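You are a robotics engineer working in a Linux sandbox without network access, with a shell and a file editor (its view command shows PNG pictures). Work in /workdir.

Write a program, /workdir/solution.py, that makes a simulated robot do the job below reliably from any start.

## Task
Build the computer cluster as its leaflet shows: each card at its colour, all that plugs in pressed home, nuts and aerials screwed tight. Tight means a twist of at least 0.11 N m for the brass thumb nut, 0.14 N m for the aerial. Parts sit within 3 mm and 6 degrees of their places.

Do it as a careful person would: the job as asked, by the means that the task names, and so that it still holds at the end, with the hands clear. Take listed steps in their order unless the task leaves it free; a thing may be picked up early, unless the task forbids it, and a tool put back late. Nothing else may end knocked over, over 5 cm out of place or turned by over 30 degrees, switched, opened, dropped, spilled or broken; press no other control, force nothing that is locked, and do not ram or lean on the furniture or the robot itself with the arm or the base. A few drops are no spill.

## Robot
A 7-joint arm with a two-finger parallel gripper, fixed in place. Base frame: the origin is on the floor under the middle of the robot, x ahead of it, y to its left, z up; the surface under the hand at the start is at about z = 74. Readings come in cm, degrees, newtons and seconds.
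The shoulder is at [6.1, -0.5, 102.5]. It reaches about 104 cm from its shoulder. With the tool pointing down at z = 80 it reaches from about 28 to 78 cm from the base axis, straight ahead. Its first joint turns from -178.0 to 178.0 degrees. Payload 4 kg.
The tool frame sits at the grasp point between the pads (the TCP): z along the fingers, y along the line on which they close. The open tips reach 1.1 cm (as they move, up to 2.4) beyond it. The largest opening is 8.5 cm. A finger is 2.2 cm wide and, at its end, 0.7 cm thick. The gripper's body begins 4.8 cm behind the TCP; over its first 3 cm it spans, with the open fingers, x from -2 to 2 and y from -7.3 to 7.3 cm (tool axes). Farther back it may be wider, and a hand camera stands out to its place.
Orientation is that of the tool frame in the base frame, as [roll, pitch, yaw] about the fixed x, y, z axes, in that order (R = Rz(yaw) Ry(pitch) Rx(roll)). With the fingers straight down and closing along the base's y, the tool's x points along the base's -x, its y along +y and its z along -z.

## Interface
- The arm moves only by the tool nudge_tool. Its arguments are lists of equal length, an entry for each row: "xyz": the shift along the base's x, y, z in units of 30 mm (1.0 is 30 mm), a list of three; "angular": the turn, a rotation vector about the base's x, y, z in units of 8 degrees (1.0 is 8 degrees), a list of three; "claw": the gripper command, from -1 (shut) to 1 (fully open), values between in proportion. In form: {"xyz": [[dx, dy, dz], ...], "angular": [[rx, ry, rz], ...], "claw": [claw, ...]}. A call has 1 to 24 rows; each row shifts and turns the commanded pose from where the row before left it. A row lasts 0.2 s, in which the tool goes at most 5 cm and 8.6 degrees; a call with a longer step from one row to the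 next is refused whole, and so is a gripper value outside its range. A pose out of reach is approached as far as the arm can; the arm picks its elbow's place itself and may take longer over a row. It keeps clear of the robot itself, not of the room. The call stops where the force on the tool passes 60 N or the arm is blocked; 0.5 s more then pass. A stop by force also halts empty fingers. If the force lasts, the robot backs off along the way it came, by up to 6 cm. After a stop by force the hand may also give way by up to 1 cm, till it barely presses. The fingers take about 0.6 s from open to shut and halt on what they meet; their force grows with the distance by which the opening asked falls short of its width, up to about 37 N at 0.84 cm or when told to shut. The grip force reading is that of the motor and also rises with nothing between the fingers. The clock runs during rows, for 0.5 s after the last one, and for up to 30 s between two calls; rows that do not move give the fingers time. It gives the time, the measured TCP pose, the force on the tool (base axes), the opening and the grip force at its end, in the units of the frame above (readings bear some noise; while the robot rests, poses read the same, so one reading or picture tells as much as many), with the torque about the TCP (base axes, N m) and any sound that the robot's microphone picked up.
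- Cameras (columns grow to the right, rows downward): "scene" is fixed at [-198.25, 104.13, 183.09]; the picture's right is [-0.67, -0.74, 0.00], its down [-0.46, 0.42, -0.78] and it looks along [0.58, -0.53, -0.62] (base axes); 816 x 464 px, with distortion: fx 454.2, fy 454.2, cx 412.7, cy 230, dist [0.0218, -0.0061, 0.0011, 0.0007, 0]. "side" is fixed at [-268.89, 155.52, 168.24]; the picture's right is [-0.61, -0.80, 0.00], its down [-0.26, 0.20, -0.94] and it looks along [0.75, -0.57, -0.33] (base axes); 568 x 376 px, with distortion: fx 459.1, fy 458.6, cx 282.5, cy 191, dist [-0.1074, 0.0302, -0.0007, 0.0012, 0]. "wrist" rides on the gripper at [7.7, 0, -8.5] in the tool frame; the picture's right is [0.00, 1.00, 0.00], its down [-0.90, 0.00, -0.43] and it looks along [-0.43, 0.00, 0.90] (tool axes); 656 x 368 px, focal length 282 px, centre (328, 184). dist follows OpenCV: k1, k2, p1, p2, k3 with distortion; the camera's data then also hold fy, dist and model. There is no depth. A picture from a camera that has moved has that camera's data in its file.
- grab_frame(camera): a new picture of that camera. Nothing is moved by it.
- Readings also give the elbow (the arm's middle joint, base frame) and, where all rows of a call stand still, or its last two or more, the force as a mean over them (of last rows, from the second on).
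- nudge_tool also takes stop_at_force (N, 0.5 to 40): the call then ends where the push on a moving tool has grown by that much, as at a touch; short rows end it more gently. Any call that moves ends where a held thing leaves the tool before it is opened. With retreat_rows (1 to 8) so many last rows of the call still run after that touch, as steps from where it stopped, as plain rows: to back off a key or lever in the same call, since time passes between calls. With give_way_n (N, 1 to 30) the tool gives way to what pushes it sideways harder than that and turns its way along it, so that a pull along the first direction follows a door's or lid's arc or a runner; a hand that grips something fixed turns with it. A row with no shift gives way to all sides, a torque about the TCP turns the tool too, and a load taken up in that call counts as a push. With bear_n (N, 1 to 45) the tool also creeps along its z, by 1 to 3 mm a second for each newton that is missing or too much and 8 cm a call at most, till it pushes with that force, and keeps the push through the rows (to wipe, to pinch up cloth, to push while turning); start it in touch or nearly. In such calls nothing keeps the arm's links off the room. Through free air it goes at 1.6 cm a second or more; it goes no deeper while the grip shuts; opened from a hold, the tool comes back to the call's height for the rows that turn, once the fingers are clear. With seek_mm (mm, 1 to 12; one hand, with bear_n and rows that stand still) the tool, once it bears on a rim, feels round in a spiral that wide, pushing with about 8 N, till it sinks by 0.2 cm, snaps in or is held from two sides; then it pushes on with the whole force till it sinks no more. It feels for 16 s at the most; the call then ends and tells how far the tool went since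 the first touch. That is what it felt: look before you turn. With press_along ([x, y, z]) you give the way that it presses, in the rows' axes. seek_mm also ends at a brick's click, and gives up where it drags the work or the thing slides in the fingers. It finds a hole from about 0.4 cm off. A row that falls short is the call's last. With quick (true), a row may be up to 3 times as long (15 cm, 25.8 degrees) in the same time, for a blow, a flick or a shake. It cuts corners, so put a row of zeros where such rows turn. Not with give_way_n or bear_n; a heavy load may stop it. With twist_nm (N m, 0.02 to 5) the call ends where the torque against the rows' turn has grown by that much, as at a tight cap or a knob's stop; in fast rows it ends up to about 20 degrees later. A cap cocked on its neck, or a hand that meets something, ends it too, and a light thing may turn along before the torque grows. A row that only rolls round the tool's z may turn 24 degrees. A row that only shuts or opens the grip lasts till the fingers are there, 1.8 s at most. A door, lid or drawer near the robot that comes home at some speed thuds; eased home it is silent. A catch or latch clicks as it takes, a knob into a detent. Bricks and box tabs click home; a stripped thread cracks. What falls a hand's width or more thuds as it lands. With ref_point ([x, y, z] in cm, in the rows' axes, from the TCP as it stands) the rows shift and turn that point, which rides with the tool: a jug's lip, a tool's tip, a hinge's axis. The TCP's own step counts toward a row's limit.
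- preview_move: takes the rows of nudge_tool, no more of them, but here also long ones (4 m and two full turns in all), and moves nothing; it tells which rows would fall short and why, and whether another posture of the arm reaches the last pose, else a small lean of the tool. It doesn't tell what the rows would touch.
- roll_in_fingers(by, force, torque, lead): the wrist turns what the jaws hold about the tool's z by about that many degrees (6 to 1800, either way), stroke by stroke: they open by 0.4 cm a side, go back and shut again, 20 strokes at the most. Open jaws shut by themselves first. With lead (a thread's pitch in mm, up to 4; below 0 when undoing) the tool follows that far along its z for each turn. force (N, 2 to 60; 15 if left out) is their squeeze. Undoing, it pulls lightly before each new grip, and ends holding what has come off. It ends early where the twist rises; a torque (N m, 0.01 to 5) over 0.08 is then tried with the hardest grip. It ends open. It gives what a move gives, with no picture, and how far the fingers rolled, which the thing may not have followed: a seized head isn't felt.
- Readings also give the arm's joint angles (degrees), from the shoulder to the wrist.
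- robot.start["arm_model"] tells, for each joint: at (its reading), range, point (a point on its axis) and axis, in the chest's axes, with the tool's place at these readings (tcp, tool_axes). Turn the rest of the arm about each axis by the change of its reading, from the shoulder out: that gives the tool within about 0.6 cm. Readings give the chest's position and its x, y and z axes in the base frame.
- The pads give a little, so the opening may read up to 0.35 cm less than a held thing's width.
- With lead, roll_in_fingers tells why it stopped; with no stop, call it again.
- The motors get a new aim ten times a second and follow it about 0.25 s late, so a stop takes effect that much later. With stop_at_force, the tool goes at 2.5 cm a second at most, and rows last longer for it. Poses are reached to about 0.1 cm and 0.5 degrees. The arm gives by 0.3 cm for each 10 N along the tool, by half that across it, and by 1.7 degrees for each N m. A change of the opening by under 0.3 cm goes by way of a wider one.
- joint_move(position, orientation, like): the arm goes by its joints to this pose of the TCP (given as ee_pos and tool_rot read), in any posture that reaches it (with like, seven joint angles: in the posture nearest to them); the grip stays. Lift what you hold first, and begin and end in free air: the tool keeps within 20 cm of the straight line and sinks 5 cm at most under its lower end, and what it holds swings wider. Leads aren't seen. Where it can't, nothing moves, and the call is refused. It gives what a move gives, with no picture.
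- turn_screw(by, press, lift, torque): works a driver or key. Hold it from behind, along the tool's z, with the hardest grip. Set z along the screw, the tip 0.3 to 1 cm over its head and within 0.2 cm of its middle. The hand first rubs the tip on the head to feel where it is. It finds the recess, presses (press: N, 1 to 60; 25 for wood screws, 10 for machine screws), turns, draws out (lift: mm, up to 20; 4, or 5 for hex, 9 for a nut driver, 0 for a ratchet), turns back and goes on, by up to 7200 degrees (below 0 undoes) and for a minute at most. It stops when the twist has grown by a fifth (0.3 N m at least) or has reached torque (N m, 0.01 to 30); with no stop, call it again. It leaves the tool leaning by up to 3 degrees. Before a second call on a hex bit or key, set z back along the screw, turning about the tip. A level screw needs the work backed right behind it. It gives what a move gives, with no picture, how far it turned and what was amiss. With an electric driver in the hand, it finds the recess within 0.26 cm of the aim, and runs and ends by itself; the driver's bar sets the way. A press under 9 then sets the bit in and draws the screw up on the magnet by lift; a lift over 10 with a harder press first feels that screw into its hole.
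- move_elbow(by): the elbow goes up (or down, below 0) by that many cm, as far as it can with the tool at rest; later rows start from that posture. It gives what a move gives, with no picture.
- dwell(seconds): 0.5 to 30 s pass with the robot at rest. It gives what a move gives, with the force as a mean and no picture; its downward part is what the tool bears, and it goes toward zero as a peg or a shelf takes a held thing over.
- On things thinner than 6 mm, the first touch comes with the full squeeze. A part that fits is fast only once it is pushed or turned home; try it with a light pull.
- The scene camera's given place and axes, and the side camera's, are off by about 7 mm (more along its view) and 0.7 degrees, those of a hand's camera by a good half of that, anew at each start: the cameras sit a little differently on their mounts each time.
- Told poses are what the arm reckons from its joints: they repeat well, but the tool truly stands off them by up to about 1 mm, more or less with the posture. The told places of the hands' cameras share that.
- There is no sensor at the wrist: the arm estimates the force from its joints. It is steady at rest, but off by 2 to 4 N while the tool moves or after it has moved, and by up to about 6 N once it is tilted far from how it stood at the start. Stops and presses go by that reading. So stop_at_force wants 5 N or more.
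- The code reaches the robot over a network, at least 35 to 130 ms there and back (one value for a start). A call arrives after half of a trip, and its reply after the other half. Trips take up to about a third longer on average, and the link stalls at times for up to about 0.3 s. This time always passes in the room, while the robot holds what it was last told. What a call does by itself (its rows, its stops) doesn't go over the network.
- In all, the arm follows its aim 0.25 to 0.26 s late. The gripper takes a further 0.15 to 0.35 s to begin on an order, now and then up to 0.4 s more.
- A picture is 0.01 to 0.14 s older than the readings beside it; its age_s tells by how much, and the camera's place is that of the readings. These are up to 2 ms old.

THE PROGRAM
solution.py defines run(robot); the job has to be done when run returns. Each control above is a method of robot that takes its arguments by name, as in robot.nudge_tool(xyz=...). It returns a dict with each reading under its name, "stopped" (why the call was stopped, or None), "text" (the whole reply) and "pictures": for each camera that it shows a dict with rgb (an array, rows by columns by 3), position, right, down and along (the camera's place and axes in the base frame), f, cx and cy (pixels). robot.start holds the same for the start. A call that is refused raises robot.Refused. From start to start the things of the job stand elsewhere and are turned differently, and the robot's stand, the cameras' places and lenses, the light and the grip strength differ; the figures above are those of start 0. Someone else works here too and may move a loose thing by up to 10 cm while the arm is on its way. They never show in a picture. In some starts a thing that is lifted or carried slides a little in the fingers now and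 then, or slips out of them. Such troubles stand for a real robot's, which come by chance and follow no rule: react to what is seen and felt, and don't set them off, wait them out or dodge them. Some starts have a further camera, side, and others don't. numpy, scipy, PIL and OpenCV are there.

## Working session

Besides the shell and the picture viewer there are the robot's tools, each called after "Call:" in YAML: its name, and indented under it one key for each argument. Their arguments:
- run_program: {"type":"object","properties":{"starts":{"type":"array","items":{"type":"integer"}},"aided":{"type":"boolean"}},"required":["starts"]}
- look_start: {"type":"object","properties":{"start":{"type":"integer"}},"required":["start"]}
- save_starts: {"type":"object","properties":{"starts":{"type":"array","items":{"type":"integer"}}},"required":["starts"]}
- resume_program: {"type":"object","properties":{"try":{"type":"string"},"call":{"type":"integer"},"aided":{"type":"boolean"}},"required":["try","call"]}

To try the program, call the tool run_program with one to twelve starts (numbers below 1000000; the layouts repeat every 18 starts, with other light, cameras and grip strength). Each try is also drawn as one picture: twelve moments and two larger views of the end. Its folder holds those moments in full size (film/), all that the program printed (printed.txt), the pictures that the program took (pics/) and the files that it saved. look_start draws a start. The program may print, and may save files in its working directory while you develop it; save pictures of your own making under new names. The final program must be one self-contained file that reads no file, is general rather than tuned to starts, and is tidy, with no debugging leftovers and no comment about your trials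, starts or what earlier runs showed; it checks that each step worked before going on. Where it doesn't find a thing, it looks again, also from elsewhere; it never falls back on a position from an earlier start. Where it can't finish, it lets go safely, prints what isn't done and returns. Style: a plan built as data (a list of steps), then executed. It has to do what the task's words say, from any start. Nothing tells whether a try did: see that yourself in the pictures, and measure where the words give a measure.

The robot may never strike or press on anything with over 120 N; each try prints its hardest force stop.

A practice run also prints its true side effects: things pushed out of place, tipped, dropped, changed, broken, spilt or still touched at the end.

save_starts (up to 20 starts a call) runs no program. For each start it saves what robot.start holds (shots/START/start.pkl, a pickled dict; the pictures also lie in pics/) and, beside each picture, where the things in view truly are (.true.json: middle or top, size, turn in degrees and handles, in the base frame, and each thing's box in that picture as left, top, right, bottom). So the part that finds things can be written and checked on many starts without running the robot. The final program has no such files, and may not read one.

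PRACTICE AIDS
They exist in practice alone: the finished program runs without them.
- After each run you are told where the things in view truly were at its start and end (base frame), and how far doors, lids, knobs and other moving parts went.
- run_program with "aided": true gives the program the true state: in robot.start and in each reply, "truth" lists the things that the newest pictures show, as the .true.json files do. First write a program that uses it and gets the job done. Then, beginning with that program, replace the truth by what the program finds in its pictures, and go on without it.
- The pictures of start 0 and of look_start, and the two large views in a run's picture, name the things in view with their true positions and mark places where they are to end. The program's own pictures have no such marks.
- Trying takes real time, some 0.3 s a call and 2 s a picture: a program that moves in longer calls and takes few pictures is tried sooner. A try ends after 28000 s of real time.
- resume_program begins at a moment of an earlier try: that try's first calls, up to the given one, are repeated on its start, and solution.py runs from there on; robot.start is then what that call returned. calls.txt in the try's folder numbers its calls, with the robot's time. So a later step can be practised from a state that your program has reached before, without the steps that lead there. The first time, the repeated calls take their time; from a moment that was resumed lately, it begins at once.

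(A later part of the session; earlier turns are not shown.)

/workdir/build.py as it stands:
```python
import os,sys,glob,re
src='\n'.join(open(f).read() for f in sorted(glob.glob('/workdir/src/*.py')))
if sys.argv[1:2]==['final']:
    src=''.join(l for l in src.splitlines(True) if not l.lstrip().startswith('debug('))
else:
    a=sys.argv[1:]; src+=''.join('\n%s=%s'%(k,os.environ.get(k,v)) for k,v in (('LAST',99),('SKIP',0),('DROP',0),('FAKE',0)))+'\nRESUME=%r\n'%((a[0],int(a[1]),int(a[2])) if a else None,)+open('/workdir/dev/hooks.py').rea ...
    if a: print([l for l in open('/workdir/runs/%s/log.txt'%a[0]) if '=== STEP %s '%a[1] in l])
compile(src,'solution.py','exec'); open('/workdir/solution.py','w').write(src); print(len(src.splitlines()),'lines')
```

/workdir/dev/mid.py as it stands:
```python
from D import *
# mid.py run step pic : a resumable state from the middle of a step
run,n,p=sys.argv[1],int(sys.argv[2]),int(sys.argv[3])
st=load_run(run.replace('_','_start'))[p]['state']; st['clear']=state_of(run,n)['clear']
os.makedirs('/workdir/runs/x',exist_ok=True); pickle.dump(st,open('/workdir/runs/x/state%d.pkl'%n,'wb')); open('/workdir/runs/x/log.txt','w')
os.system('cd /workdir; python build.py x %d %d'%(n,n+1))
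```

```bash
cd /workdir && ls && ls runs | tail -20 && cat runs/027_start150/log.txt | tail -60 && cat runs/027_start150/printed.txt
```

```text
build.py
data
dev
pics
runs
shots
solution.py
src
start0
v
025_start310
025_start311
025_start312
025_start313
025_start314
025_start315
025_start316
025_start317
025_start318
025_start319
026_start143
026_start144
026_start145
026_start146
026_start147
026_start148
026_start149
026_start150
027_start150
x
   0 p-1 c0 === STEP 12 thumb nut real 621 cpu 0 mem 86
 884 p2 c6 inspect thumb nut 0.70 at [33.1  32.47 75.73] [-0.02  0.    1.  ] d [0. 0. 0.] [-0.  -0.   0.7]  [0.68 0.6  0.7  0.61]
 884 p2 c6 plan thumb nut None None None
 884 p2 c6 slide thumb nut [-2.9  -0.78  0.  ] 11.70
 930 p2 c11 slid thumb nut [-2.43 -0.73 -0.12] None [1.7, -0.2, 6.7]
 932 p2 c12 SETBACK thumb nut there was no room to grip it
 942 p5 c19 inspect thumb nut 0.77 at [30.59 31.72 75.68] [-0.03  0.    1.  ] d [-0. -0.  0.] [ 0.   0.  -0.1]  [0.75 0.67 0.77 0.67]
 942 p5 c19 plan thumb nut cost 2.16 w2.2 grip [0.   0.39 0.54] lean2 roll156 open4.0 c0.59 | lean0 roll76 open4.0 c0.00 goal [49.93 29.1 ]
 961 p6 c21 follow thumb nut 0.80 d [ 0.03  0.04 -0.  ] [ 0.   0.  -0.1] 
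 969 p6 c25 gripped thumb nut 2.20 2.21
 970 p7 c27 brink thumb nut [-0.17  0.19] 0
 975 p8 c30 imprint [-0.04  0.9   2.  ] 0.44826967 0.44826967 -0.55
 975 p8 c30 held thumb nut 0.15 d [0. 0. 0.] [0. 0. 0.] 
 975 p8 c30 follow chassis 0.67 d [0.02 0.02 0.01] [-0.   0.  -0.1] ERR [ 0.04  0.16 -0.01] yaw0 tilt0/0
 976 p9 c32 imprint [-0.04  0.9   2.  ] 0.45010263 0.45010263 -0.55
 976 p9 c32 held thumb nut 0.15 d [-0.  0. -0.] [-0.  0.  0.] 
 976 p9 c32 follow chassis 0.65 d [-0.01  0.02  0.01] [-0.  0. -0.] ERR [ 0.03  0.17 -0.  ] yaw0 tilt0/0
 978 p9 c33 before thumb nut [-0.04  0.02  1.29] 
 980 p9 c34 seek thumb nut [-0.06  0.06 -0.07]  None None F [-2.4, 0.4, 6.1] w 2.11 j7 76.00 
 984 p10 c38 follow chassis 0.69 d [ 0.   -0.05  0.  ] [ 0.   0.  -0.1] ERR [ 0.03  0.12 -0.  ] yaw0 tilt0/0
 984 p10 c38 confirm thumb nut 0.70 d [-0.02 -0.02  0.01] [ 0.3 -0.4 -0. ] 
1024 p10 c43 roll thumb nut [-0.18  0.37 -0.13]  None 480.00 F [-0.9, -0.7, 0.8] w 3.20 j7 -33.20 
1062 p10 c45 roll thumb nut [-0.2   0.41 -0.2 ]  None 480.00 F [0.1, 0.5, -0.4] w 3.26 j7 -37.90 
1101 p10 c48 roll thumb nut [-0.12  0.36 -0.29]  None 480.00 F [0.9, -0.6, -0.6] w 3.26 j7 -40.40 
1139 p10 c50 roll thumb nut [-0.12  0.35 -0.39]  None 480.00 F [-1.3, -0.1, -0.5] w 3.20 j7 -41.00 
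1163 p10 c53 roll thumb nut [-0.16  0.34 -0.54] the twist at the wrist rose to the torque asked for None 243.00 F [-0.5, -0.1, -0.1] w 3.33 j7 -116.10 
1165 p10 c55 === STEP 13 boot stick real 985 cpu 100 mem 257
1167 p10 c56 end real 986
thumb nut: there was no room to grip it
```

```bash
cd /workdir && diff -r /tmp/src_final_v2 src
```

```text
diff -r /tmp/src_final_v2/b_models.py src/b_models.py
42,46d41
<     def steadiness(self, rest):
<         """The width of its foot over its height, when it rests so."""
<         corners = apply(rest, self.shape.corners.reshape(-1, 3))
<         return np.ptp(corners[corners[:, 2] < 0.01, :2], axis=0).min() / corners[:, 2].max()
< 
49,50c44,46
<         """Whether it can be left upright on the table."""
<         return self.steadiness(pose()) > 0.13
---
>         """Whether its foot is wide enough to leave it upright on the table."""
>         corners = self.shape.corners.reshape(-1, 3)
>         return np.ptp(corners[corners[:, 2] < 0.01, :2], axis=0).min() > 0.13 * self.shape.high[2]
59c55
<         downs, rests = [-EZ, *self.alike], []
---
>         downs, rests = [-EZ, *self.alike], [pose()]
67c63
<         return [pose()] + [rest for rest in rests if self.steadiness(rest) > 0.09]
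---
>         return rests
diff -r /tmp/src_final_v2/g_grips.py src/g_grips.py
197a198,214
> 
>     def way_out(self, at):
>         """A pose of the shut hand on a hemmed-in part, and a shift that slides it to where it can be gripped."""
>         shape, tools = self.kind.shape, []
>         top = np.r_[apply(at, shape.middle)[:2], apply(at, shape.corners)[..., 2].max()]
>         for swing in sorted(chance.uniform(-0.7, 0.7, (600, 3)) * [1, 1, 0], key=norm):
>             tips = hand_pose(top, chance.uniform(0, 360), swing)
>             tool = tips @ pose(np.clip(5 * tips[2, :3], -1, 1) * [1.1, 0.7, finger_tip(0)])
>             tools += [tool] * bool(self.reaches(tool, 3.5) and self.room(0, tool) > 0.15)
>         for length, bearing in itertools.product((3, 5, 8), chance.permutation(range(0, 360, 15))) if tools else ():
>             way = [pose(apply(turn(EZ, bearing), EX * (done + 1))) for done in range(length)]
>             if all(clearance(shape, raised(shift @ at, 0.4), self.others) > 0 for shift in way):
>                 usable = (tool for tool in tools
>                           if all(self.reaches(shift @ tool, 3.5) and self.room(0, shift @ tool) > 0.1 for shift in way))
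>                 for tool in usable if all(self.best(Site(shift @ at)) for shift in way[-2:]) else ():
>                     return tool, way[-1][:3, 3]
>         raise Setback("no grip was found for it")
diff -r /tmp/src_final_v2/i_builder.py src/i_builder.py
149c149
<     def clear_spots(self, part, count, brink=0):
---
>     def clear_spots(self, part, brink=0):
155c155
<         return [np.r_[spot, TABLE] for _, spot in spots[:count]]
---
>         return [np.r_[spot, TABLE] for _, spot in spots]
166c166
<         upright, lying = zip(*(self.table_sites(part, spot) for spot in self.clear_spots(part, 6)))
---
>         upright, lying = zip(*(self.table_sites(part, spot) for spot in self.clear_spots(part)))
206c206,208
<             raise Setback("no grip was found for it")
---
>             if not part.holder:
>                 self.slide_out(part)
>             raise Setback("there was no room to grip it")
212a215,227
>     def slide_out(self, part):
>         """Draws a part out of a tight spot, with the shut fingers bearing on it."""
>         arm, (tool, shift) = self.arm, self.planner(part).way_out(part.at)
>         debug("slide", part, shift, lean_of(tool))
>         self.scout.travel(withdrawn(tool, 5))
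>         arm.set_opening(0)
>         arm.creep(withdrawn(tool, 5), withdrawn(tool, 0.7))
>         arm.touch(raised(tool, -1))
>         arm.nudge([np.r_[shift / 20, 0, 0, 0]] * 20, bear_n=TOUCH, press_along=[0, 0, -1])
>         debug("slid", part, arm.at[:3, 3] - tool[:3, 3], arm.reply["stopped"], arm.reply["contact_force"])
>         part.put(pose(shift) @ part.at)
>         arm.glide(withdrawn(arm.at, 5), stride=1.5)
> 
218c233
<         spots = self.clear_spots(part, 12, brink=part.kind.shape.high[2] + 4)
---
>         spots = self.clear_spots(part, brink=part.kind.shape.high[2] + 4)
385c400
<                  for spot in self.clear_spots(part, 4) for roll in chance.permutation(range(-135, 136, 45))]
---
>                  for spot in self.clear_spots(part)[:4] for roll in chance.permutation(range(-135, 136, 45))]
```

```bash
cd /workdir/dev && python mid.py 024_140 12 278 && cd .. && tail -30 solution.py
```

```text
[]
2406 lines
        DEV['last']=r; log(tag,a[0].kind.name,a[1],(r['stopped'] or '')[:60].replace('stopped in row 1: ',''),r.get('heard'),r.get('the tool went since the first touch',r.get('fingers rolled')),'F',r['contact_force'],'w',r['grip_width'],'j7',r['joint angles'][6],terr(a[0],a[0].at))
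    else: log(tag,*[x.kind.name if isinstance(x,Thing) else x for x in a])
_run=run
def run(robot):
    try:
        if not RESUME: return _run(Proxy(robot))
        b=Builder(Proxy(robot),PLAN); restore(b,pickle.load(open('/workdir/runs/%s/state%d.pkl'%RESUME[:2],'rb')))
        for n in range(RESUME[1],RESUME[2]):
            debug('step',n,b)
            if n==0: b.bring_within_reach(PLAN)
            try: b.carry_out(PLAN[n])
            except Setback as e: print('FAILED',n,e); break
        else: debug('step',RESUME[2],b)
        b.stand_clear()
    finally: log('end real %d'%(time.time()-DEV['t0']))

if os.environ.get('SKIP') or SKIP:
    ATTEMPTS=SKIP; _co=Builder.carry_out
    def co(self,step):
        if step.kind is STICK and not any(p.kind in CARDS.values() and abs(p.place[0,3]-step.seat[0])<1 for p in self.scene.held_by(self.scene.chassis)): return
        if step.kind is NUT and not any(p.kind is BAR for p in self.scene.held_by(self.scene.chassis)): return
        try: _co(self,step)
        except Setback as e: print('SKIPPED',e); log('SKIPPED',e); self.put_aside()
    Builder.carry_out=co

if DROP: Builder.tighten=lambda *a:None
if DROP:
    import builtins
    def print(*a,**k):
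        if 'file' in k or 'SKIP' in str(a[0]): builtins.print(*a,**k)
```

Call:
resume_program:
  try: "024_start140"
  call: 801

```text
start 140: the program ran to its end; ended at 2024 s after 86 calls; force stops 0; side effects: none; picture: runs/028_start140/film.png
truly, at the start (base frame, cm): cluster chassis middle [41.7, 33.2, 79.6], turned -45.0 degrees; dust filter middle [68.4, 18.5, 77.9], turned -45.0 degrees; cluster fan middle [60.7, 3.3, 77.0], turned -152.0 degrees; locking bar middle [30.2, 20.0, 74.4], turned -41.0 degrees; red computer card middle [29.0, 55.1, 78.6], turned -45.0 degrees; yellow computer card middle [23.9, 60.2, 78.6], turned -45.0 degrees; green computer card middle [31.6, 52.6, 78.6], turned -45.0 degrees; blue computer card middle [26.5, 57.7, 78.6], turned -45.0 degrees; storage drive middle [62.8, 24.2, 78.3], turned -45.0 degrees; storage drive middle [65.6, 21.4, 78.3], turned -45.0 degrees; power module middle [74.6, 5.1, 75.7], turned 128.0 degrees; radio module middle [61.1, 34.7, 75.3], turned 166.0 degrees; aerial middle [60.8, 11.3, 78.9], turned -45.0 degrees; brass thumb nut middle [43.2, 8.9, 74.7], turned 126.0 degrees; aerial middle [63.6, 8.5, 78.9], turned -45.0 degrees
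truly, at the end (base frame, cm): cluster chassis middle [41.7, 33.2, 79.6], turned -45.0 degrees; dust filter middle [32.2, 42.6, 78.6], turned -45.0 degrees; cluster fan middle [19.6, 4.0, 5.6], turned 71.0 degrees; locking bar middle [40.6, 32.2, 84.0], turned -45.0 degrees; red computer card middle [38.4, 36.5, 79.4], turned -45.0 degrees; boot stick middle [10.2, 46.4, 76.2], turned -45.0 degrees; yellow computer card middle [40.7, 34.3, 79.4], turned -45.0 degrees; boot stick middle [12.6, 44.0, 76.2], turned -45.0 degrees; green computer card middle [42.9, 32.0, 79.4], turned -45.0 degrees; boot stick middle [15.0, 41.6, 76.2], turned -45.0 degrees; blue computer card middle [45.2, 29.8, 79.4], turned -45.0 degrees; boot stick middle [17.4, 39.2, 76.2], turned -45.0 degrees; storage drive middle [49.1, 25.8, 79.0], turned -45.0 degrees; storage drive middle [51.2, 23.7, 79.0], turned -45.0 degrees; power module middle [33.2, 32.0, 76.9], turned 135.0 degrees; radio module middle [40.5, 24.6, 76.5], turned -46.0 degrees
thumb nut: there was no room to grip it
```

```bash
cd /workdir && cat runs/028_start140/log.txt; cd dev && python mid.py 017_103 17 243
```

```text
   0 p-1 c0 === STEP 12 thumb nut real 1210 cpu 0 mem 87
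1661 p2 c6 inspect thumb nut 0.71 at [43.26 22.7  75.76] [-0.03  0.05 -1.  ] d [-0. -0.  0.] [ 0.  -0.   0.2]  [0.69 0.61 0.71 0.62]
1661 p2 c6 plan thumb nut None None None
1661 p2 c6 slide thumb nut [-0. -3.  0.] 5.44
1709 p2 c12 slid thumb nut [ 0.12 -2.66 -0.11] None [2.9, 2.6, 7.3]
1710 p2 c13 SETBACK thumb nut there was no room to grip it
1720 p5 c20 inspect thumb nut 0.59 at [43.45 20.42 75.7 ] [ 0.01 -0.02 -1.  ] d [-0.  0. -0.] [0.  0.  0.2]  [0.57 0.26 0.59 0.51]
1720 p5 c20 plan thumb nut cost 8.03 w2.2 grip [-0.    0.26  0.57] lean31 roll-78 open4.0 c1.55 | lean60 roll102 open4.0 c3.08 [ 0.97 -0.26  0.  ] [52.93 44.44]
1745 p6 c22 follow thumb nut 0.64 d [-0.01  0.01  0.  ] [0.  0.  0.2] 
1754 p6 c26 gripped thumb nut 2.20 2.08
1755 p7 c28 brink thumb nut [ 0.33 -0.15] 2
1765 p8 c32 imprint [0.  0.9 2. ] 0.5625358 0.5625358 -0.17
1765 p8 c32 held thumb nut 0.28 d [0. 0. 0.] [0. 0. 0.] 
1770 p9 c34 imprint [0.  0.9 2. ] 0.51575047 0.51575047 -0.17
1770 p9 c34 held thumb nut 0.30 d [-0.  0.  0.] [0. 0. 0.] 
1771 p9 c35 before thumb nut [ 0.06 -0.06  1.66] 
1789 p12 c46 inspect thumb nut 0.45 at [52.33 44.78 75.06] [ 0.97 -0.26  0.  ] d [0.01 0.02 0.  ] [0.  0.  1.5]  [0.43 0.45]
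1789 p12 c46 plan thumb nut cost 7.55 w2.2 grip [ 0.   -0.35  0.36] lean30 roll-118 open4.0 c0.92 | lean60 roll-51 open4.0 c5.23 goal [46.1 26.7]
1806 p13 c49 follow thumb nut 0.61 d [ 0.03 -0.02 -0.  ] [-0.  -0.   0.6] 
1813 p13 c52 gripped thumb nut 2.20 2.20
1816 p14 c54 brink thumb nut [0.22 0.36] 2
1824 p15 c58 imprint [ 0.04 -0.6   0.  ] 0.50328 0.50328 0.37
1824 p15 c58 held thumb nut 0.63 d [-0. -0. -0.] [-0. -0.  0.] 
1824 p15 c58 follow chassis 0.59 d [-0.02 -0.14 -0.02] [-0.   0.   0.2] 
1826 p16 c61 imprint [ 0.04 -0.6   0.  ] 0.51632506 0.51632506 0.37
1826 p16 c61 held thumb nut 0.64 d [-0. -0. -0.] [ 0. -0.  0.] 
1826 p16 c61 follow chassis 0.61 d [-0.03  0.13  0.  ] [-0.   0.  -0.1] 
1829 p16 c63 before thumb nut [0.01 0.07 1.3 ] 
1831 p16 c64 seek thumb nut [ 0.03  0.01 -0.  ]  None None F [0.0, -0.4, 6.7] w 2.20 j7 -28.10 
1835 p17 c68 follow chassis 0.60 d [ 0.03  0.01 -0.01] [-0.   0.   0.1] 
1835 p17 c68 confirm thumb nut 0.55 d [0.   0.01 0.03] [-0.1  0.  -0. ] 
1882 p17 c74 roll thumb nut [ 0.22 -0.32 -0.17]  None 480.00 F [1.6, 0.0, -0.3] w 3.19 j7 -22.10 
1919 p17 c76 roll thumb nut [ 0.21 -0.35 -0.24]  None 480.00 F [2.8, 0.4, 0.4] w 3.29 j7 -27.20 
1958 p17 c79 roll thumb nut [ 0.17 -0.37 -0.37]  None 480.00 F [0.6, 0.8, 1.5] w 3.25 j7 -30.50 
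1996 p17 c81 roll thumb nut [ 0.26 -0.37 -0.46]  None 480.00 F [2.3, 0.5, 2.4] w 3.19 j7 -32.60 
2019 p17 c83 roll thumb nut [ 0.22 -0.4  -0.51] the twist at the wrist rose to the torque asked for None 252.00 F [1.0, -0.7, 0.3] w 3.32 j7 -110.70 
2021 p17 c85 === STEP 13 boot stick real 1747 cpu 110 mem 257
2023 p17 c86 end real 1748
[]
2406 lines
```

Call:
resume_program:
  try: "017_start103"
  call: 816

```text
start 103: the program ran to its end; ended at 1859 s after 121 calls; force stops 0; side effects: none; picture: runs/029_start103/film.png
truly, at the start (base frame, cm): cluster chassis middle [48.8, 40.3, 79.6], turned -45.0 degrees; dust filter middle [75.5, 25.6, 77.9], turned -45.0 degrees; cluster fan middle [54.3, 53.3, 77.0], turned 23.0 degrees; locking bar middle [37.5, 29.0, 74.4], turned -45.0 degrees; red computer card middle [36.1, 62.2, 78.6], turned -45.0 degrees; boot stick middle [17.3, 53.5, 76.2], turned -45.0 degrees; yellow computer card middle [31.0, 67.3, 78.6], turned -45.0 degrees; boot stick middle [19.7, 51.1, 76.2], turned -45.0 degrees; green computer card middle [38.6, 59.7, 78.6], turned -45.0 degrees; boot stick middle [22.1, 48.6, 76.2], turned -45.0 degrees; blue computer card middle [33.5, 64.8, 78.6], turned -45.0 degrees; boot stick middle [24.5, 46.2, 76.2], turned -45.0 degrees; storage drive middle [69.9, 31.3, 78.3], turned -45.0 degrees; storage drive middle [72.7, 28.4, 78.3], turned -45.0 degrees; power module middle [69.2, 8.2, 75.7], turned -102.0 degrees; radio module middle [40.6, 30.1, 75.3], turned -45.0 degrees
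truly, at the end (base frame, cm): cluster chassis middle [48.8, 40.3, 79.6], turned -45.0 degrees; dust filter middle [39.4, 49.8, 78.6], turned -45.0 degrees; cluster fan middle [41.7, 47.6, 78.1], turned 134.0 degrees; locking bar middle [47.8, 39.3, 84.0], turned -45.0 degrees; red computer card middle [45.5, 43.7, 79.4], turned -45.0 degrees; boot stick middle [48.8, 42.4, 84.6], turned -45.0 degrees; yellow computer card middle [47.8, 41.4, 79.4], turned -45.0 degrees; boot stick middle [19.7, 51.1, 76.2], turned -45.0 degrees; green computer card middle [48.8, 55.7, 75.3], turned 17.0 degrees; boot stick middle [53.3, 37.9, 84.6], turned -45.0 degrees; blue computer card middle [52.3, 36.9, 79.4], turned -45.0 degrees; boot stick middle [46.5, 44.7, 84.6], turned -45.0 degrees; storage drive middle [58.3, 30.8, 79.0], turned -45.0 degrees; storage drive middle [56.2, 33.0, 79.0], turned 135.0 degrees; power module middle [40.3, 39.1, 76.9], turned 134.0 degrees; radio module middle [47.6, 31.8, 76.5], turned -45.0 degrees
aerial: there was no room to grip it
aerial: the fingers did not close on it as they should
aerial: there was no room to grip it
aerial: the fingers did not close on it as they should
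```

```bash
cd /workdir && cat runs/029_start103/log.txt; ls runs/029_start103/pics | head -50
```

```text
   0 p-1 c0 === STEP 17 aerial real 1173 cpu 0 mem 86
1485 p2 c6 inspect aerial 0.62 at [58.46 62.22 74.54] [ 0.58  0.81 -0.04] d [0.01 0.   0.02] [-4.8  8.2  0.3]  [0.62 0.54 0.61 0.53]
1485 p2 c6 plan aerial None None None
1485 p2 c6 slide aerial [-8.  0.  0.] 24.53
1527 p2 c11 slid aerial [-7.35  0.07 -1.6 ] None [7.2, -0.5, 7.0]
1528 p2 c12 SETBACK aerial there was no room to grip it
1537 p5 c19 inspect aerial 0.67 at [57.81 62.31 74.53] [ 0.71  0.71 -0.04] d [ 0. -0. -0.] [ 0.  0. -0.]  [0.   0.67]
1537 p5 c19 plan aerial ROUGH cost 6.60 w1.5 grip [0.1  0.02 0.61] lean20 roll59 open2.0 c3.33 None None
1550 p6 c21 follow aerial 0.72 d [-0.05  0.04 -0.  ] [0.  0.  0.2] 
1558 p6 c24 gripped aerial 1.54 0.00
1577 p9 c34 inspect aerial 0.72 at [58.2  62.36 74.54] [ 0.71  0.71 -0.04] d [ 0. -0.  0.] [-0. -0. -0.]  [0.72 0.63 0.72 0.63]
1577 p9 c34 SETBACK aerial the fingers did not close on it as they should
1577 p9 c34 plan aerial None None None
1577 p9 c34 slide aerial [-3.54 -3.54  0.  ] 23.31
1613 p9 c40 slid aerial [-3.13 -3.16 -1.57] None [3.7, 2.4, 8.7]
1615 p9 c41 SETBACK aerial there was no room to grip it
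1623 p12 c48 inspect aerial 0.76 at [57.32 61.88 74.53] [ 0.71  0.71 -0.04] d [-0. -0.  0.] [-0.  0.  0.]  [0.01 0.76]
1623 p12 c48 plan aerial ROUGH cost 5.41 w1.5 grip [ 0.02 -0.02  2.64] lean18 roll-107 open2.3 c3.38 None None
1641 p13 c51 follow aerial 0.75 d [-0.   -0.04  0.  ] [0.  0.  0.1] 
1650 p13 c54 gripped aerial 1.47 0.00
1665 p16 c63 inspect aerial 0.73 at [57.23 61.75 74.53] [ 0.71  0.71 -0.04] d [-0.  0.  0.] [-0. -0.  0.]  [0.73 0.73]
1665 p16 c63 SETBACK aerial the fingers did not close on it as they should
1681 p18 c67 inspect chassis 0.67 at [48.84 40.11 79.47] [-0. -0.  1.] d [-0.01  0.   -0.02] [ 0.  0. -0.]  [0.67 0.58 0.67 0.58]
1717 p27 c87 pocket green card 0.01 d [-0.02  0.02  0.  ] [-0.   0.2 -0. ] 
1717 p27 c87 pocket green card 0.01 d [-0.03  0.01  0.  ] [-0.  -0.9 -0.2] 
1717 p27 c87 pocket green card 0.00 d [-0.04  0.01  0.  ] [-0. -1.  0.] 
1717 p27 c87 pocket green card 0.01 d [-0.02  0.01  0.  ] [-0.  -0.5 -0. ] 
1717 p27 c87 pocket boot stick 0.25 d [0.08 0.02 0.  ] [-0.   1.7  0. ] 
1717 p27 c87 pocket boot stick 0.34 d [ 0.18 -0.11 -0.  ] [ 0.   3.6 -0.1] 
1717 p27 c87 pocket boot stick 0.67 d [-0.02 -0.   -0.  ] [ 0.   0.5 -0.1] 
1717 p27 c87 pocket boot stick 0.26 d [-0.14 -0.01 -0.  ] [-0. -2. -0.] 
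1717 p27 c87 pocket aerial 0.84 d [-0.01 -0.02  0.  ] [0.  0.2 0. ] 
1717 p27 c87 pocket aerial 0.02 d [-0.12  0.03  0.  ] [-0.  -3.2 -0. ] 
1717 p27 c87 pocket aerial 0.02 d [-0.12  0.01  0.  ] [ 0.  -2.8  0. ] 
1717 p27 c87 spot green card 0.14 at [49.87 56.06 74.57] [0.99 0.   0.1 ] d [ 3.32  1.81 -1.66] [ 21.8 -26.1  15.7] 
1717 p27 c87 spot locking bar 0.26 at [30.04 84.88 74.39] [0. 0. 1.] d [-17.92  45.64  -9.79] [  0.2  44.1 -85.7] 
1717 p27 c87 spot thumb nut 0.66 at [22.92 38.75 74.63] [ 0. -0.  1.] d [0. 0. 0.] [0. 0. 0.] 
1717 p27 c87 spot thumb nut 0.64 at [43.95 18.16 74.64] [0. 0. 1.] d [0. 0. 0.] [0. 0. 0.] 
1717 p27 c87 spot aerial 0.69 at [57.26 61.75 74.53] [ 0.71  0.71 -0.04] d [0. 0. 0.] [0. 0. 0.] 
1717 p27 c87 plan aerial cost 0.89 w1.2 grip [ 0.  -0.   5.2] lean0 roll1 open3.0 c0.00 | lean0 roll80 open3.0 c0.00 goal [44.75 54.73]
1728 p28 c89 follow aerial 0.75 d [-0.02 -0.03 -0.  ] [ 0.1 -0.2 -0. ] 
1735 p28 c93 gripped aerial 1.22 1.04
1737 p29 c95 brink aerial [ 0.3  -0.38] 2
1743 p30 c98 imprint [0.  0.3 0. ] 0.35104477 0.35104477 0.13
1743 p30 c98 held aerial 0.51 d [-0.  -0.1 -0. ] [ 0.9 -0.  -0. ] 
1743 p30 c98 follow chassis 0.64 d [-0.04  0.02  0.  ] [ 0.   0.  -0.1] 
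1747 p31 c100 imprint [0.  0.3 0. ] 0.34852538 0.34852538 0.13
1747 p31 c100 held aerial 0.54 d [ 0.    0.01 -0.  ] [-0.  0.  0.] 
1747 p31 c100 follow chassis 0.64 d [0.02 0.02 0.  ] [0.  0.  0.1] 
1749 p31 c101 before aerial [ 0.04 -0.05  1.48] 
1751 p31 c102 seek aerial [-0.07  0.03  0.01]  None None F [-2.8, -2.0, 4.5] w 1.04 j7 77.70 
1756 p32 c107 follow chassis 0.63 d [-0.02 -0.02  0.  ] [ 0.  0. -0.] 
1756 p32 c107 confirm aerial 0.58 d [-0.   -0.01 -0.12] [ 0.2 -0.1 -0. ] 
1796 p32 c112 roll aerial [ 0.04 -0.03 -0.05]  None 480.00 F [-1.1, -0.2, -1.4] w 1.60 j7 -37.20 
1834 p32 c115 roll aerial [-0.03 -0.03 -0.27]  None 480.00 F [0.0, -0.9, -1.5] w 1.60 j7 -39.10 
1855 p32 c117 roll aerial [-0.06 -0.08 -0.3 ] the twist at the wrist rose to the torque asked for None 119.00 F [0.4, -1.9, -0.3] w 1.68 j7 -2.90 
1857 p32 c119 === STEP 18 aerial real 1556 cpu 86 mem 263
1859 p32 c121 end real 1558
875_wrist.json
875_wrist.png
877_wrist.json
877_wrist.png
879_wrist.json
879_wrist.png
881_wrist.json
881_wrist.png
891_wrist.json
891_wrist.png
893_wrist.json
893_wrist.png
895_wrist.json
895_wrist.png
897_wrist.json
897_wrist.png
905_wrist.json
905_wrist.png
907_wrist.json
907_wrist.png
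910_wrist.json
910_wrist.png
921_wrist.json
921_wrist.png
923_wrist.json
923_wrist.png
925_wrist.json
925_wrist.png
928_wrist.json
928_wrist.png
936_wrist.json
936_wrist.png
938_wrist.json
938_wrist.png
940_wrist.json
940_wrist.png
942_wrist.json
942_wrist.png
944_wrist.json
944_wrist.png
948_wrist.json
948_wrist.png
950_wrist.json
950_wrist.png
952_wrist.json
952_wrist.png
955_wrist.json
955_wrist.png
957_wrist.json
957_wrist.png
```

```bash
cd /workdir/dev && cat pics.py | head -30; python pics.py 3 029_103:0,2,5,6,9,13
```

```text
from D import *
# usage: pics.py cols run:pic ...
ims=[];lab=[];C={}
for a in sys.argv[2:]:
    r,ps=a.split(':'); r=r.replace('_','_start'); L=C.setdefault(r,None) or load_run(r)
    for p in ps.split(','):
        ims.append(np.ascontiguousarray(cv2.imdecode(L[int(p)]['p']['rgb'],1)[::-1,::-1,::-1])); lab.append(a.split(':')[0]+':'+p)
c=int(sys.argv[1]); k=min(1,2.1/c)
show([cv2.resize(i,None,fx=k,fy=k,interpolation=cv2.INTER_AREA) for i in ims],c,lab)
```

View /workdir/v/a.png

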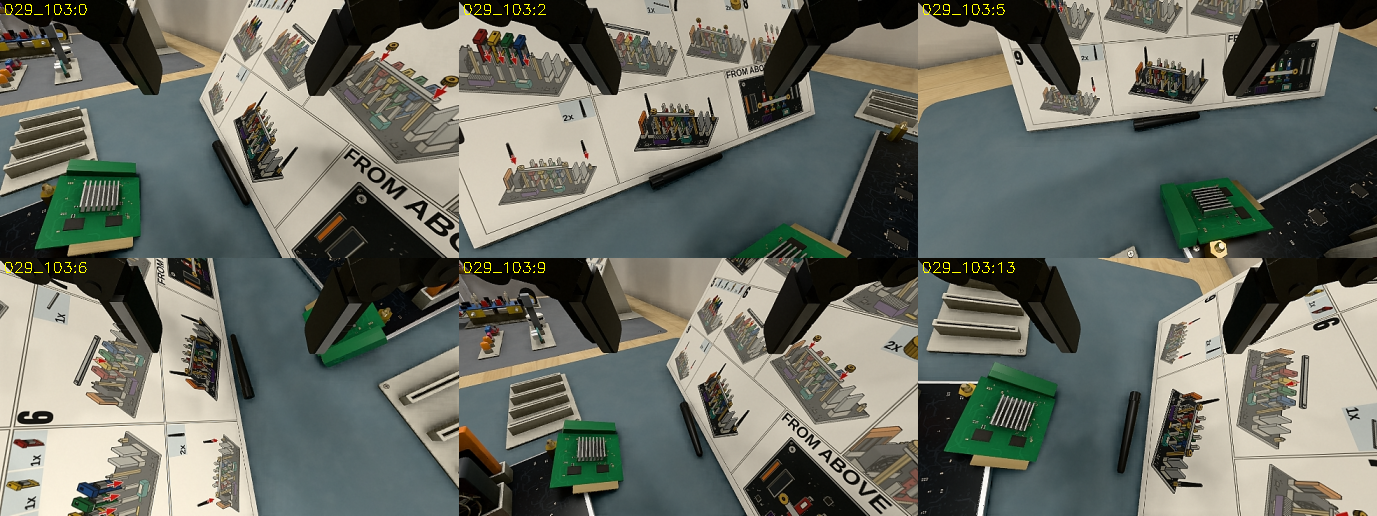

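```bash
cd /workdir && sed -n '835,875p' runs/029_start103/calls.txt | cut -c1-400; cat src/e_arm.py
```

```text
835 1537.6 s grab_frame
836 1550.2 s nudge_tool
837 1550.3 s grab_frame
838 1551.9 s nudge_tool
839 1557.0 s nudge_tool
840 1558.2 s nudge_tool
841 1559.3 s nudge_tool
842 1560.5 s nudge_tool
843 1561.9 s nudge_tool
844 1563.9 s nudge_tool
845 1564.0 s grab_frame
846 1568.4 s nudge_tool
847 1568.4 s grab_frame
848 1573.9 s nudge_tool
849 1577.1 s nudge_tool
850 1577.2 s grab_frame
851 1599.3 s nudge_tool
852 1600.5 s nudge_tool
853 1602.5 s nudge_tool
854 1607.1 s nudge_tool
855 1609.1 s nudge_tool
856 1613.7 s nudge_tool
857 1615.1 s nudge_tool
858 1616.5 s nudge_tool
859 1618.0 s nudge_tool
860 1618.1 s grab_frame
861 1621.5 s nudge_tool
862 1621.6 s grab_frame
863 1623.2 s nudge_tool
864 1623.3 s grab_frame
865 1639.4 s nudge_tool
866 1641.5 s nudge_tool
867 1641.6 s grab_frame
868 1643.5 s nudge_tool
869 1648.8 s nudge_tool
870 1650.0 s nudge_tool
871 1651.6 s nudge_tool
872 1652.8 s nudge_tool
873 1654.2 s nudge_tool
874 1656.2 s nudge_tool
875 1656.3 s grab_frame

# ---------------------------------------------------------------- moving the arm

WIDEST = 8.5
TOUCH = 8       # N


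class Setback(Exception):
    """Something did not work as planned; the step can be tried again."""


def hand_pose(at, bearing, swing=(0, 0, 0)):
    """Fingers down with the camera on the side of the bearing, then swung by a rotation vector."""
    return moved(turn(EZ, bearing) @ turn(EX, 180), np.r_[at, swing])


def lean_of(tool):
    return np.degrees(np.arccos(np.clip(-tool[2, 2], -1, 1)))


def withdrawn(tool, distance):
    """The tool drawn upward within the plane of its pads."""
    return pose(unit(EZ - tool[:3, 1] * tool[2, 1]) * distance) @ tool


class Arm:
    """The robot's arm and gripper, with their latest readings."""

    def __init__(self, robot):
        self.robot = robot
        self.aperture = WIDEST
        self.latched = False    # a plug was heard to snap home, and not to pop out again
        self.bias = np.zeros(6)     # from the tool's pose as read to its pose as the camera's data tell it
        self.note(robot.start)
        model = robot.start["arm_model"]
        joints = np.array([model["point"][k] for k in (1, 3, 5)] + [model["tcp"]])
        self.upper_arm, self.forearm, self.hand_length = norm(np.diff(joints, axis=0), axis=1)
        shoulder = np.r_[model["point"][0][:2], joints[0, 2]]
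        self.shoulder = robot.start["chest position"] + shoulder @ robot.start["chest axes"]

    def note(self, reply):
        axes = Rotation.from_euler("xyz", reply["tool_rot"], degrees=True).as_matrix()
        self.at = moved(pose(reply["ee_pos"], axes), self.bias)
        self.opening = reply["grip_width"]
        heard = str(reply.get("heard"))
        self.latched = (self.latched or "snap" in heard) and "pop" not in heard
        self.reply = reply
        return reply

    def agree_with(self, view):
        self.bias += 0.25 * step_between(self.at, view.tool)
        self.at = view.tool

    def call(self, control, **arguments):
        try:
            return self.note(getattr(self.robot, control)(**arguments))
        except self.robot.Refused as refusal:
            raise Setback(str(refusal)) from refusal

    @property
    def wound_up(self):
        return abs(self.reply["joint angles"][4]) > 130

    def to_wrist(self, tool):
        return tool[:3, 3] - self.hand_length * tool[:3, 2] - self.shoulder

    def to_elbow(self, wrist):
        """From the shoulder to the elbow at its highest."""
        along = unit(wrist)
        ahead = (self.upper_arm ** 2 - self.forearm ** 2 + wrist @ wrist) / (2 * norm(wrist))
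        return along * ahead + unit(EZ - along * along[2]) * np.sqrt(max(self.upper_arm ** 2 - ahead ** 2, 0))

    def attitude(self, tool):
        """The wrist's roll, and the bearing and swing with which hand_pose gives the tool."""
        swing = unit(np.array([tool[1, 2], -tool[0, 2], 0])) * np.radians(lean_of(tool))
        outward = bearing_of(self.to_wrist(tool))
        roll = (bearing_of(cv2.Rodrigues(-swing)[0] @ tool[:3, 0]) - outward + 180) % 360 - 180
        return roll, outward + roll, swing

    def spans(self, tool):
        """Whether the arm gets there neither stretched, nor upright, nor bent too far."""
        wrist = self.to_wrist(tool)
        if not 27 < norm(wrist) < self.upper_arm + self.forearm - 1.7 or abs(bearing_of(wrist)) > 112:
            return False
        elbow = self.to_elbow(wrist)
        return elbow[:2] @ unit(wrist[:2]) > 7 and unit(wrist - elbow) @ tool[:3, 2] > -0.3

    def reaches(self, tool):
        return self.spans(tool) and abs(self.attitude(tool)[0]) < 160

    def keeps_off_walls(self, tool, centre, target):
        """Whether the hand stays near the shoulder, near the centre of the work, or about as far out as its target."""
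        points = apply(tool, [(0, 0, 0), NOMINAL_MOUNT[:3, 3], -EZ * self.hand_length])
        from_shoulder, from_centre = (norm((points - origin)[:, :2], axis=1) for origin in (self.shoulder, centre))
        return ((from_shoulder < 42) | (from_centre < max(46, norm((target - centre)[:2]) + 5))).all()

    def eased(self, tool):
        """The pose, leaned outward or inward as little as the arm needs to get there."""
        across = unit(np.cross(self.to_wrist(tool), EZ))
        leaned = (moved(tool, np.r_[0, 0, 0, across * np.radians(lean * way)])
                  for lean in range(0, 45, 3) for way in (1, -1))
        return next(filter(self.spans, leaned), tool)

    def line(self, start, end, stride):
        """Poses from start to end, turning the way round that the wrist allows."""
        first, last = (np.r_[tool[:3, 3], np.hstack(self.attitude(tool)[1:])] for tool in (start, end))
        change = last - first
        angle = abs(change[3]) + np.degrees(norm(change[4:]))
        count = int(max(norm(change[:3]) / stride, angle / 8.3)) + 1
        return [hand_pose(p[:3], p[3], p[4:]) for p in np.linspace(first, last, count + 1)]

    def nudge(self, steps=((0,) * 6,), **options):
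        steps = np.array(steps, float)
        return self.call("nudge_tool", xyz=(steps[:, :3] / 3).tolist(),
                         angular=(np.degrees(steps[:, 3:]) / 8).tolist(),
                         claw=[float(2 * self.aperture / WIDEST - 1)] * len(steps), **options)

    def glide(self, *targets, stride=4.0, **options):
        """Goes through the targets in straight lines."""
        path = [self.at]
        for target in targets:
            path += self.line(path[-1], target, stride)[1:]
        steps = [step_between(*pair) for pair in itertools.pairwise(path)]
        for first in range(0, len(steps), 24):
            if self.nudge(steps[first:first + 24], **options)["stopped"]:
                raise Setback(self.reply["stopped"])

    def creep(self, *targets):
        """Goes slowly through the targets, stops at a touch, and corrects what is left over."""
        self.glide(*targets, stride=2, stop_at_force=15)
        for within in (0.1, 0.2):
            distance, angle = apart(self.at, targets[-1])
            if distance > within or angle > 8 * within:
                self.glide(targets[-1], stop_at_force=15)
        if apart(self.at, targets[-1])[0] > 0.4:
            raise Setback("the hand fell short of its pose")

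    def touch(self, target):
        """Goes gently toward the target, till it meets something."""
        steps = [step_between(*pair) for pair in itertools.pairwise(self.line(self.at, target, 0.25))]
        self.nudge(steps[:24], stop_at_force=TOUCH)

    def set_opening(self, width):
        self.aperture = min(width, WIDEST)
        self.nudge()

    def lift_elbow(self):
        sag = (self.shoulder + self.to_elbow(self.to_wrist(self.at)) - self.reply["elbow"])[2]
        if sag > 1.5:
            self.call("move_elbow", by=float(sag))

    def pose_at(self, angles):
        """The tool's pose at the given joint angles."""
        start = self.robot.start
        model, result = start["arm_model"], pose(start["chest position"], np.transpose(start["chest axes"]))
        for point, axis, change in zip(np.array(model["point"]), np.array(model["axis"]), angles - model["at"]):
            result = result @ pose(point) @ turn(axis, change) @ pose(-point)
        return result @ pose(model["tcp"], np.transpose(model["tool_axes"]))

    def unwind(self, toward):
        """Goes by the joints, in short moves, into the plain posture with the hand held high toward a point."""
        plain = np.array([bearing_of(toward - self.shoulder), 18, 0, 65, 0, 97, 0])
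        now = np.array(self.reply["joint angles"])
        for angles in np.linspace(now, plain, int(abs(plain - now).max() / 35) + 2)[1:]:
            tool = self.pose_at(angles)
            with contextlib.suppress(Setback):
                self.call("joint_move", position=tool[:3, 3].tolist(), like=angles.tolist(),
                          orientation=Rotation.from_matrix(tool[:3, :3]).as_euler("xyz", degrees=True).tolist())
```

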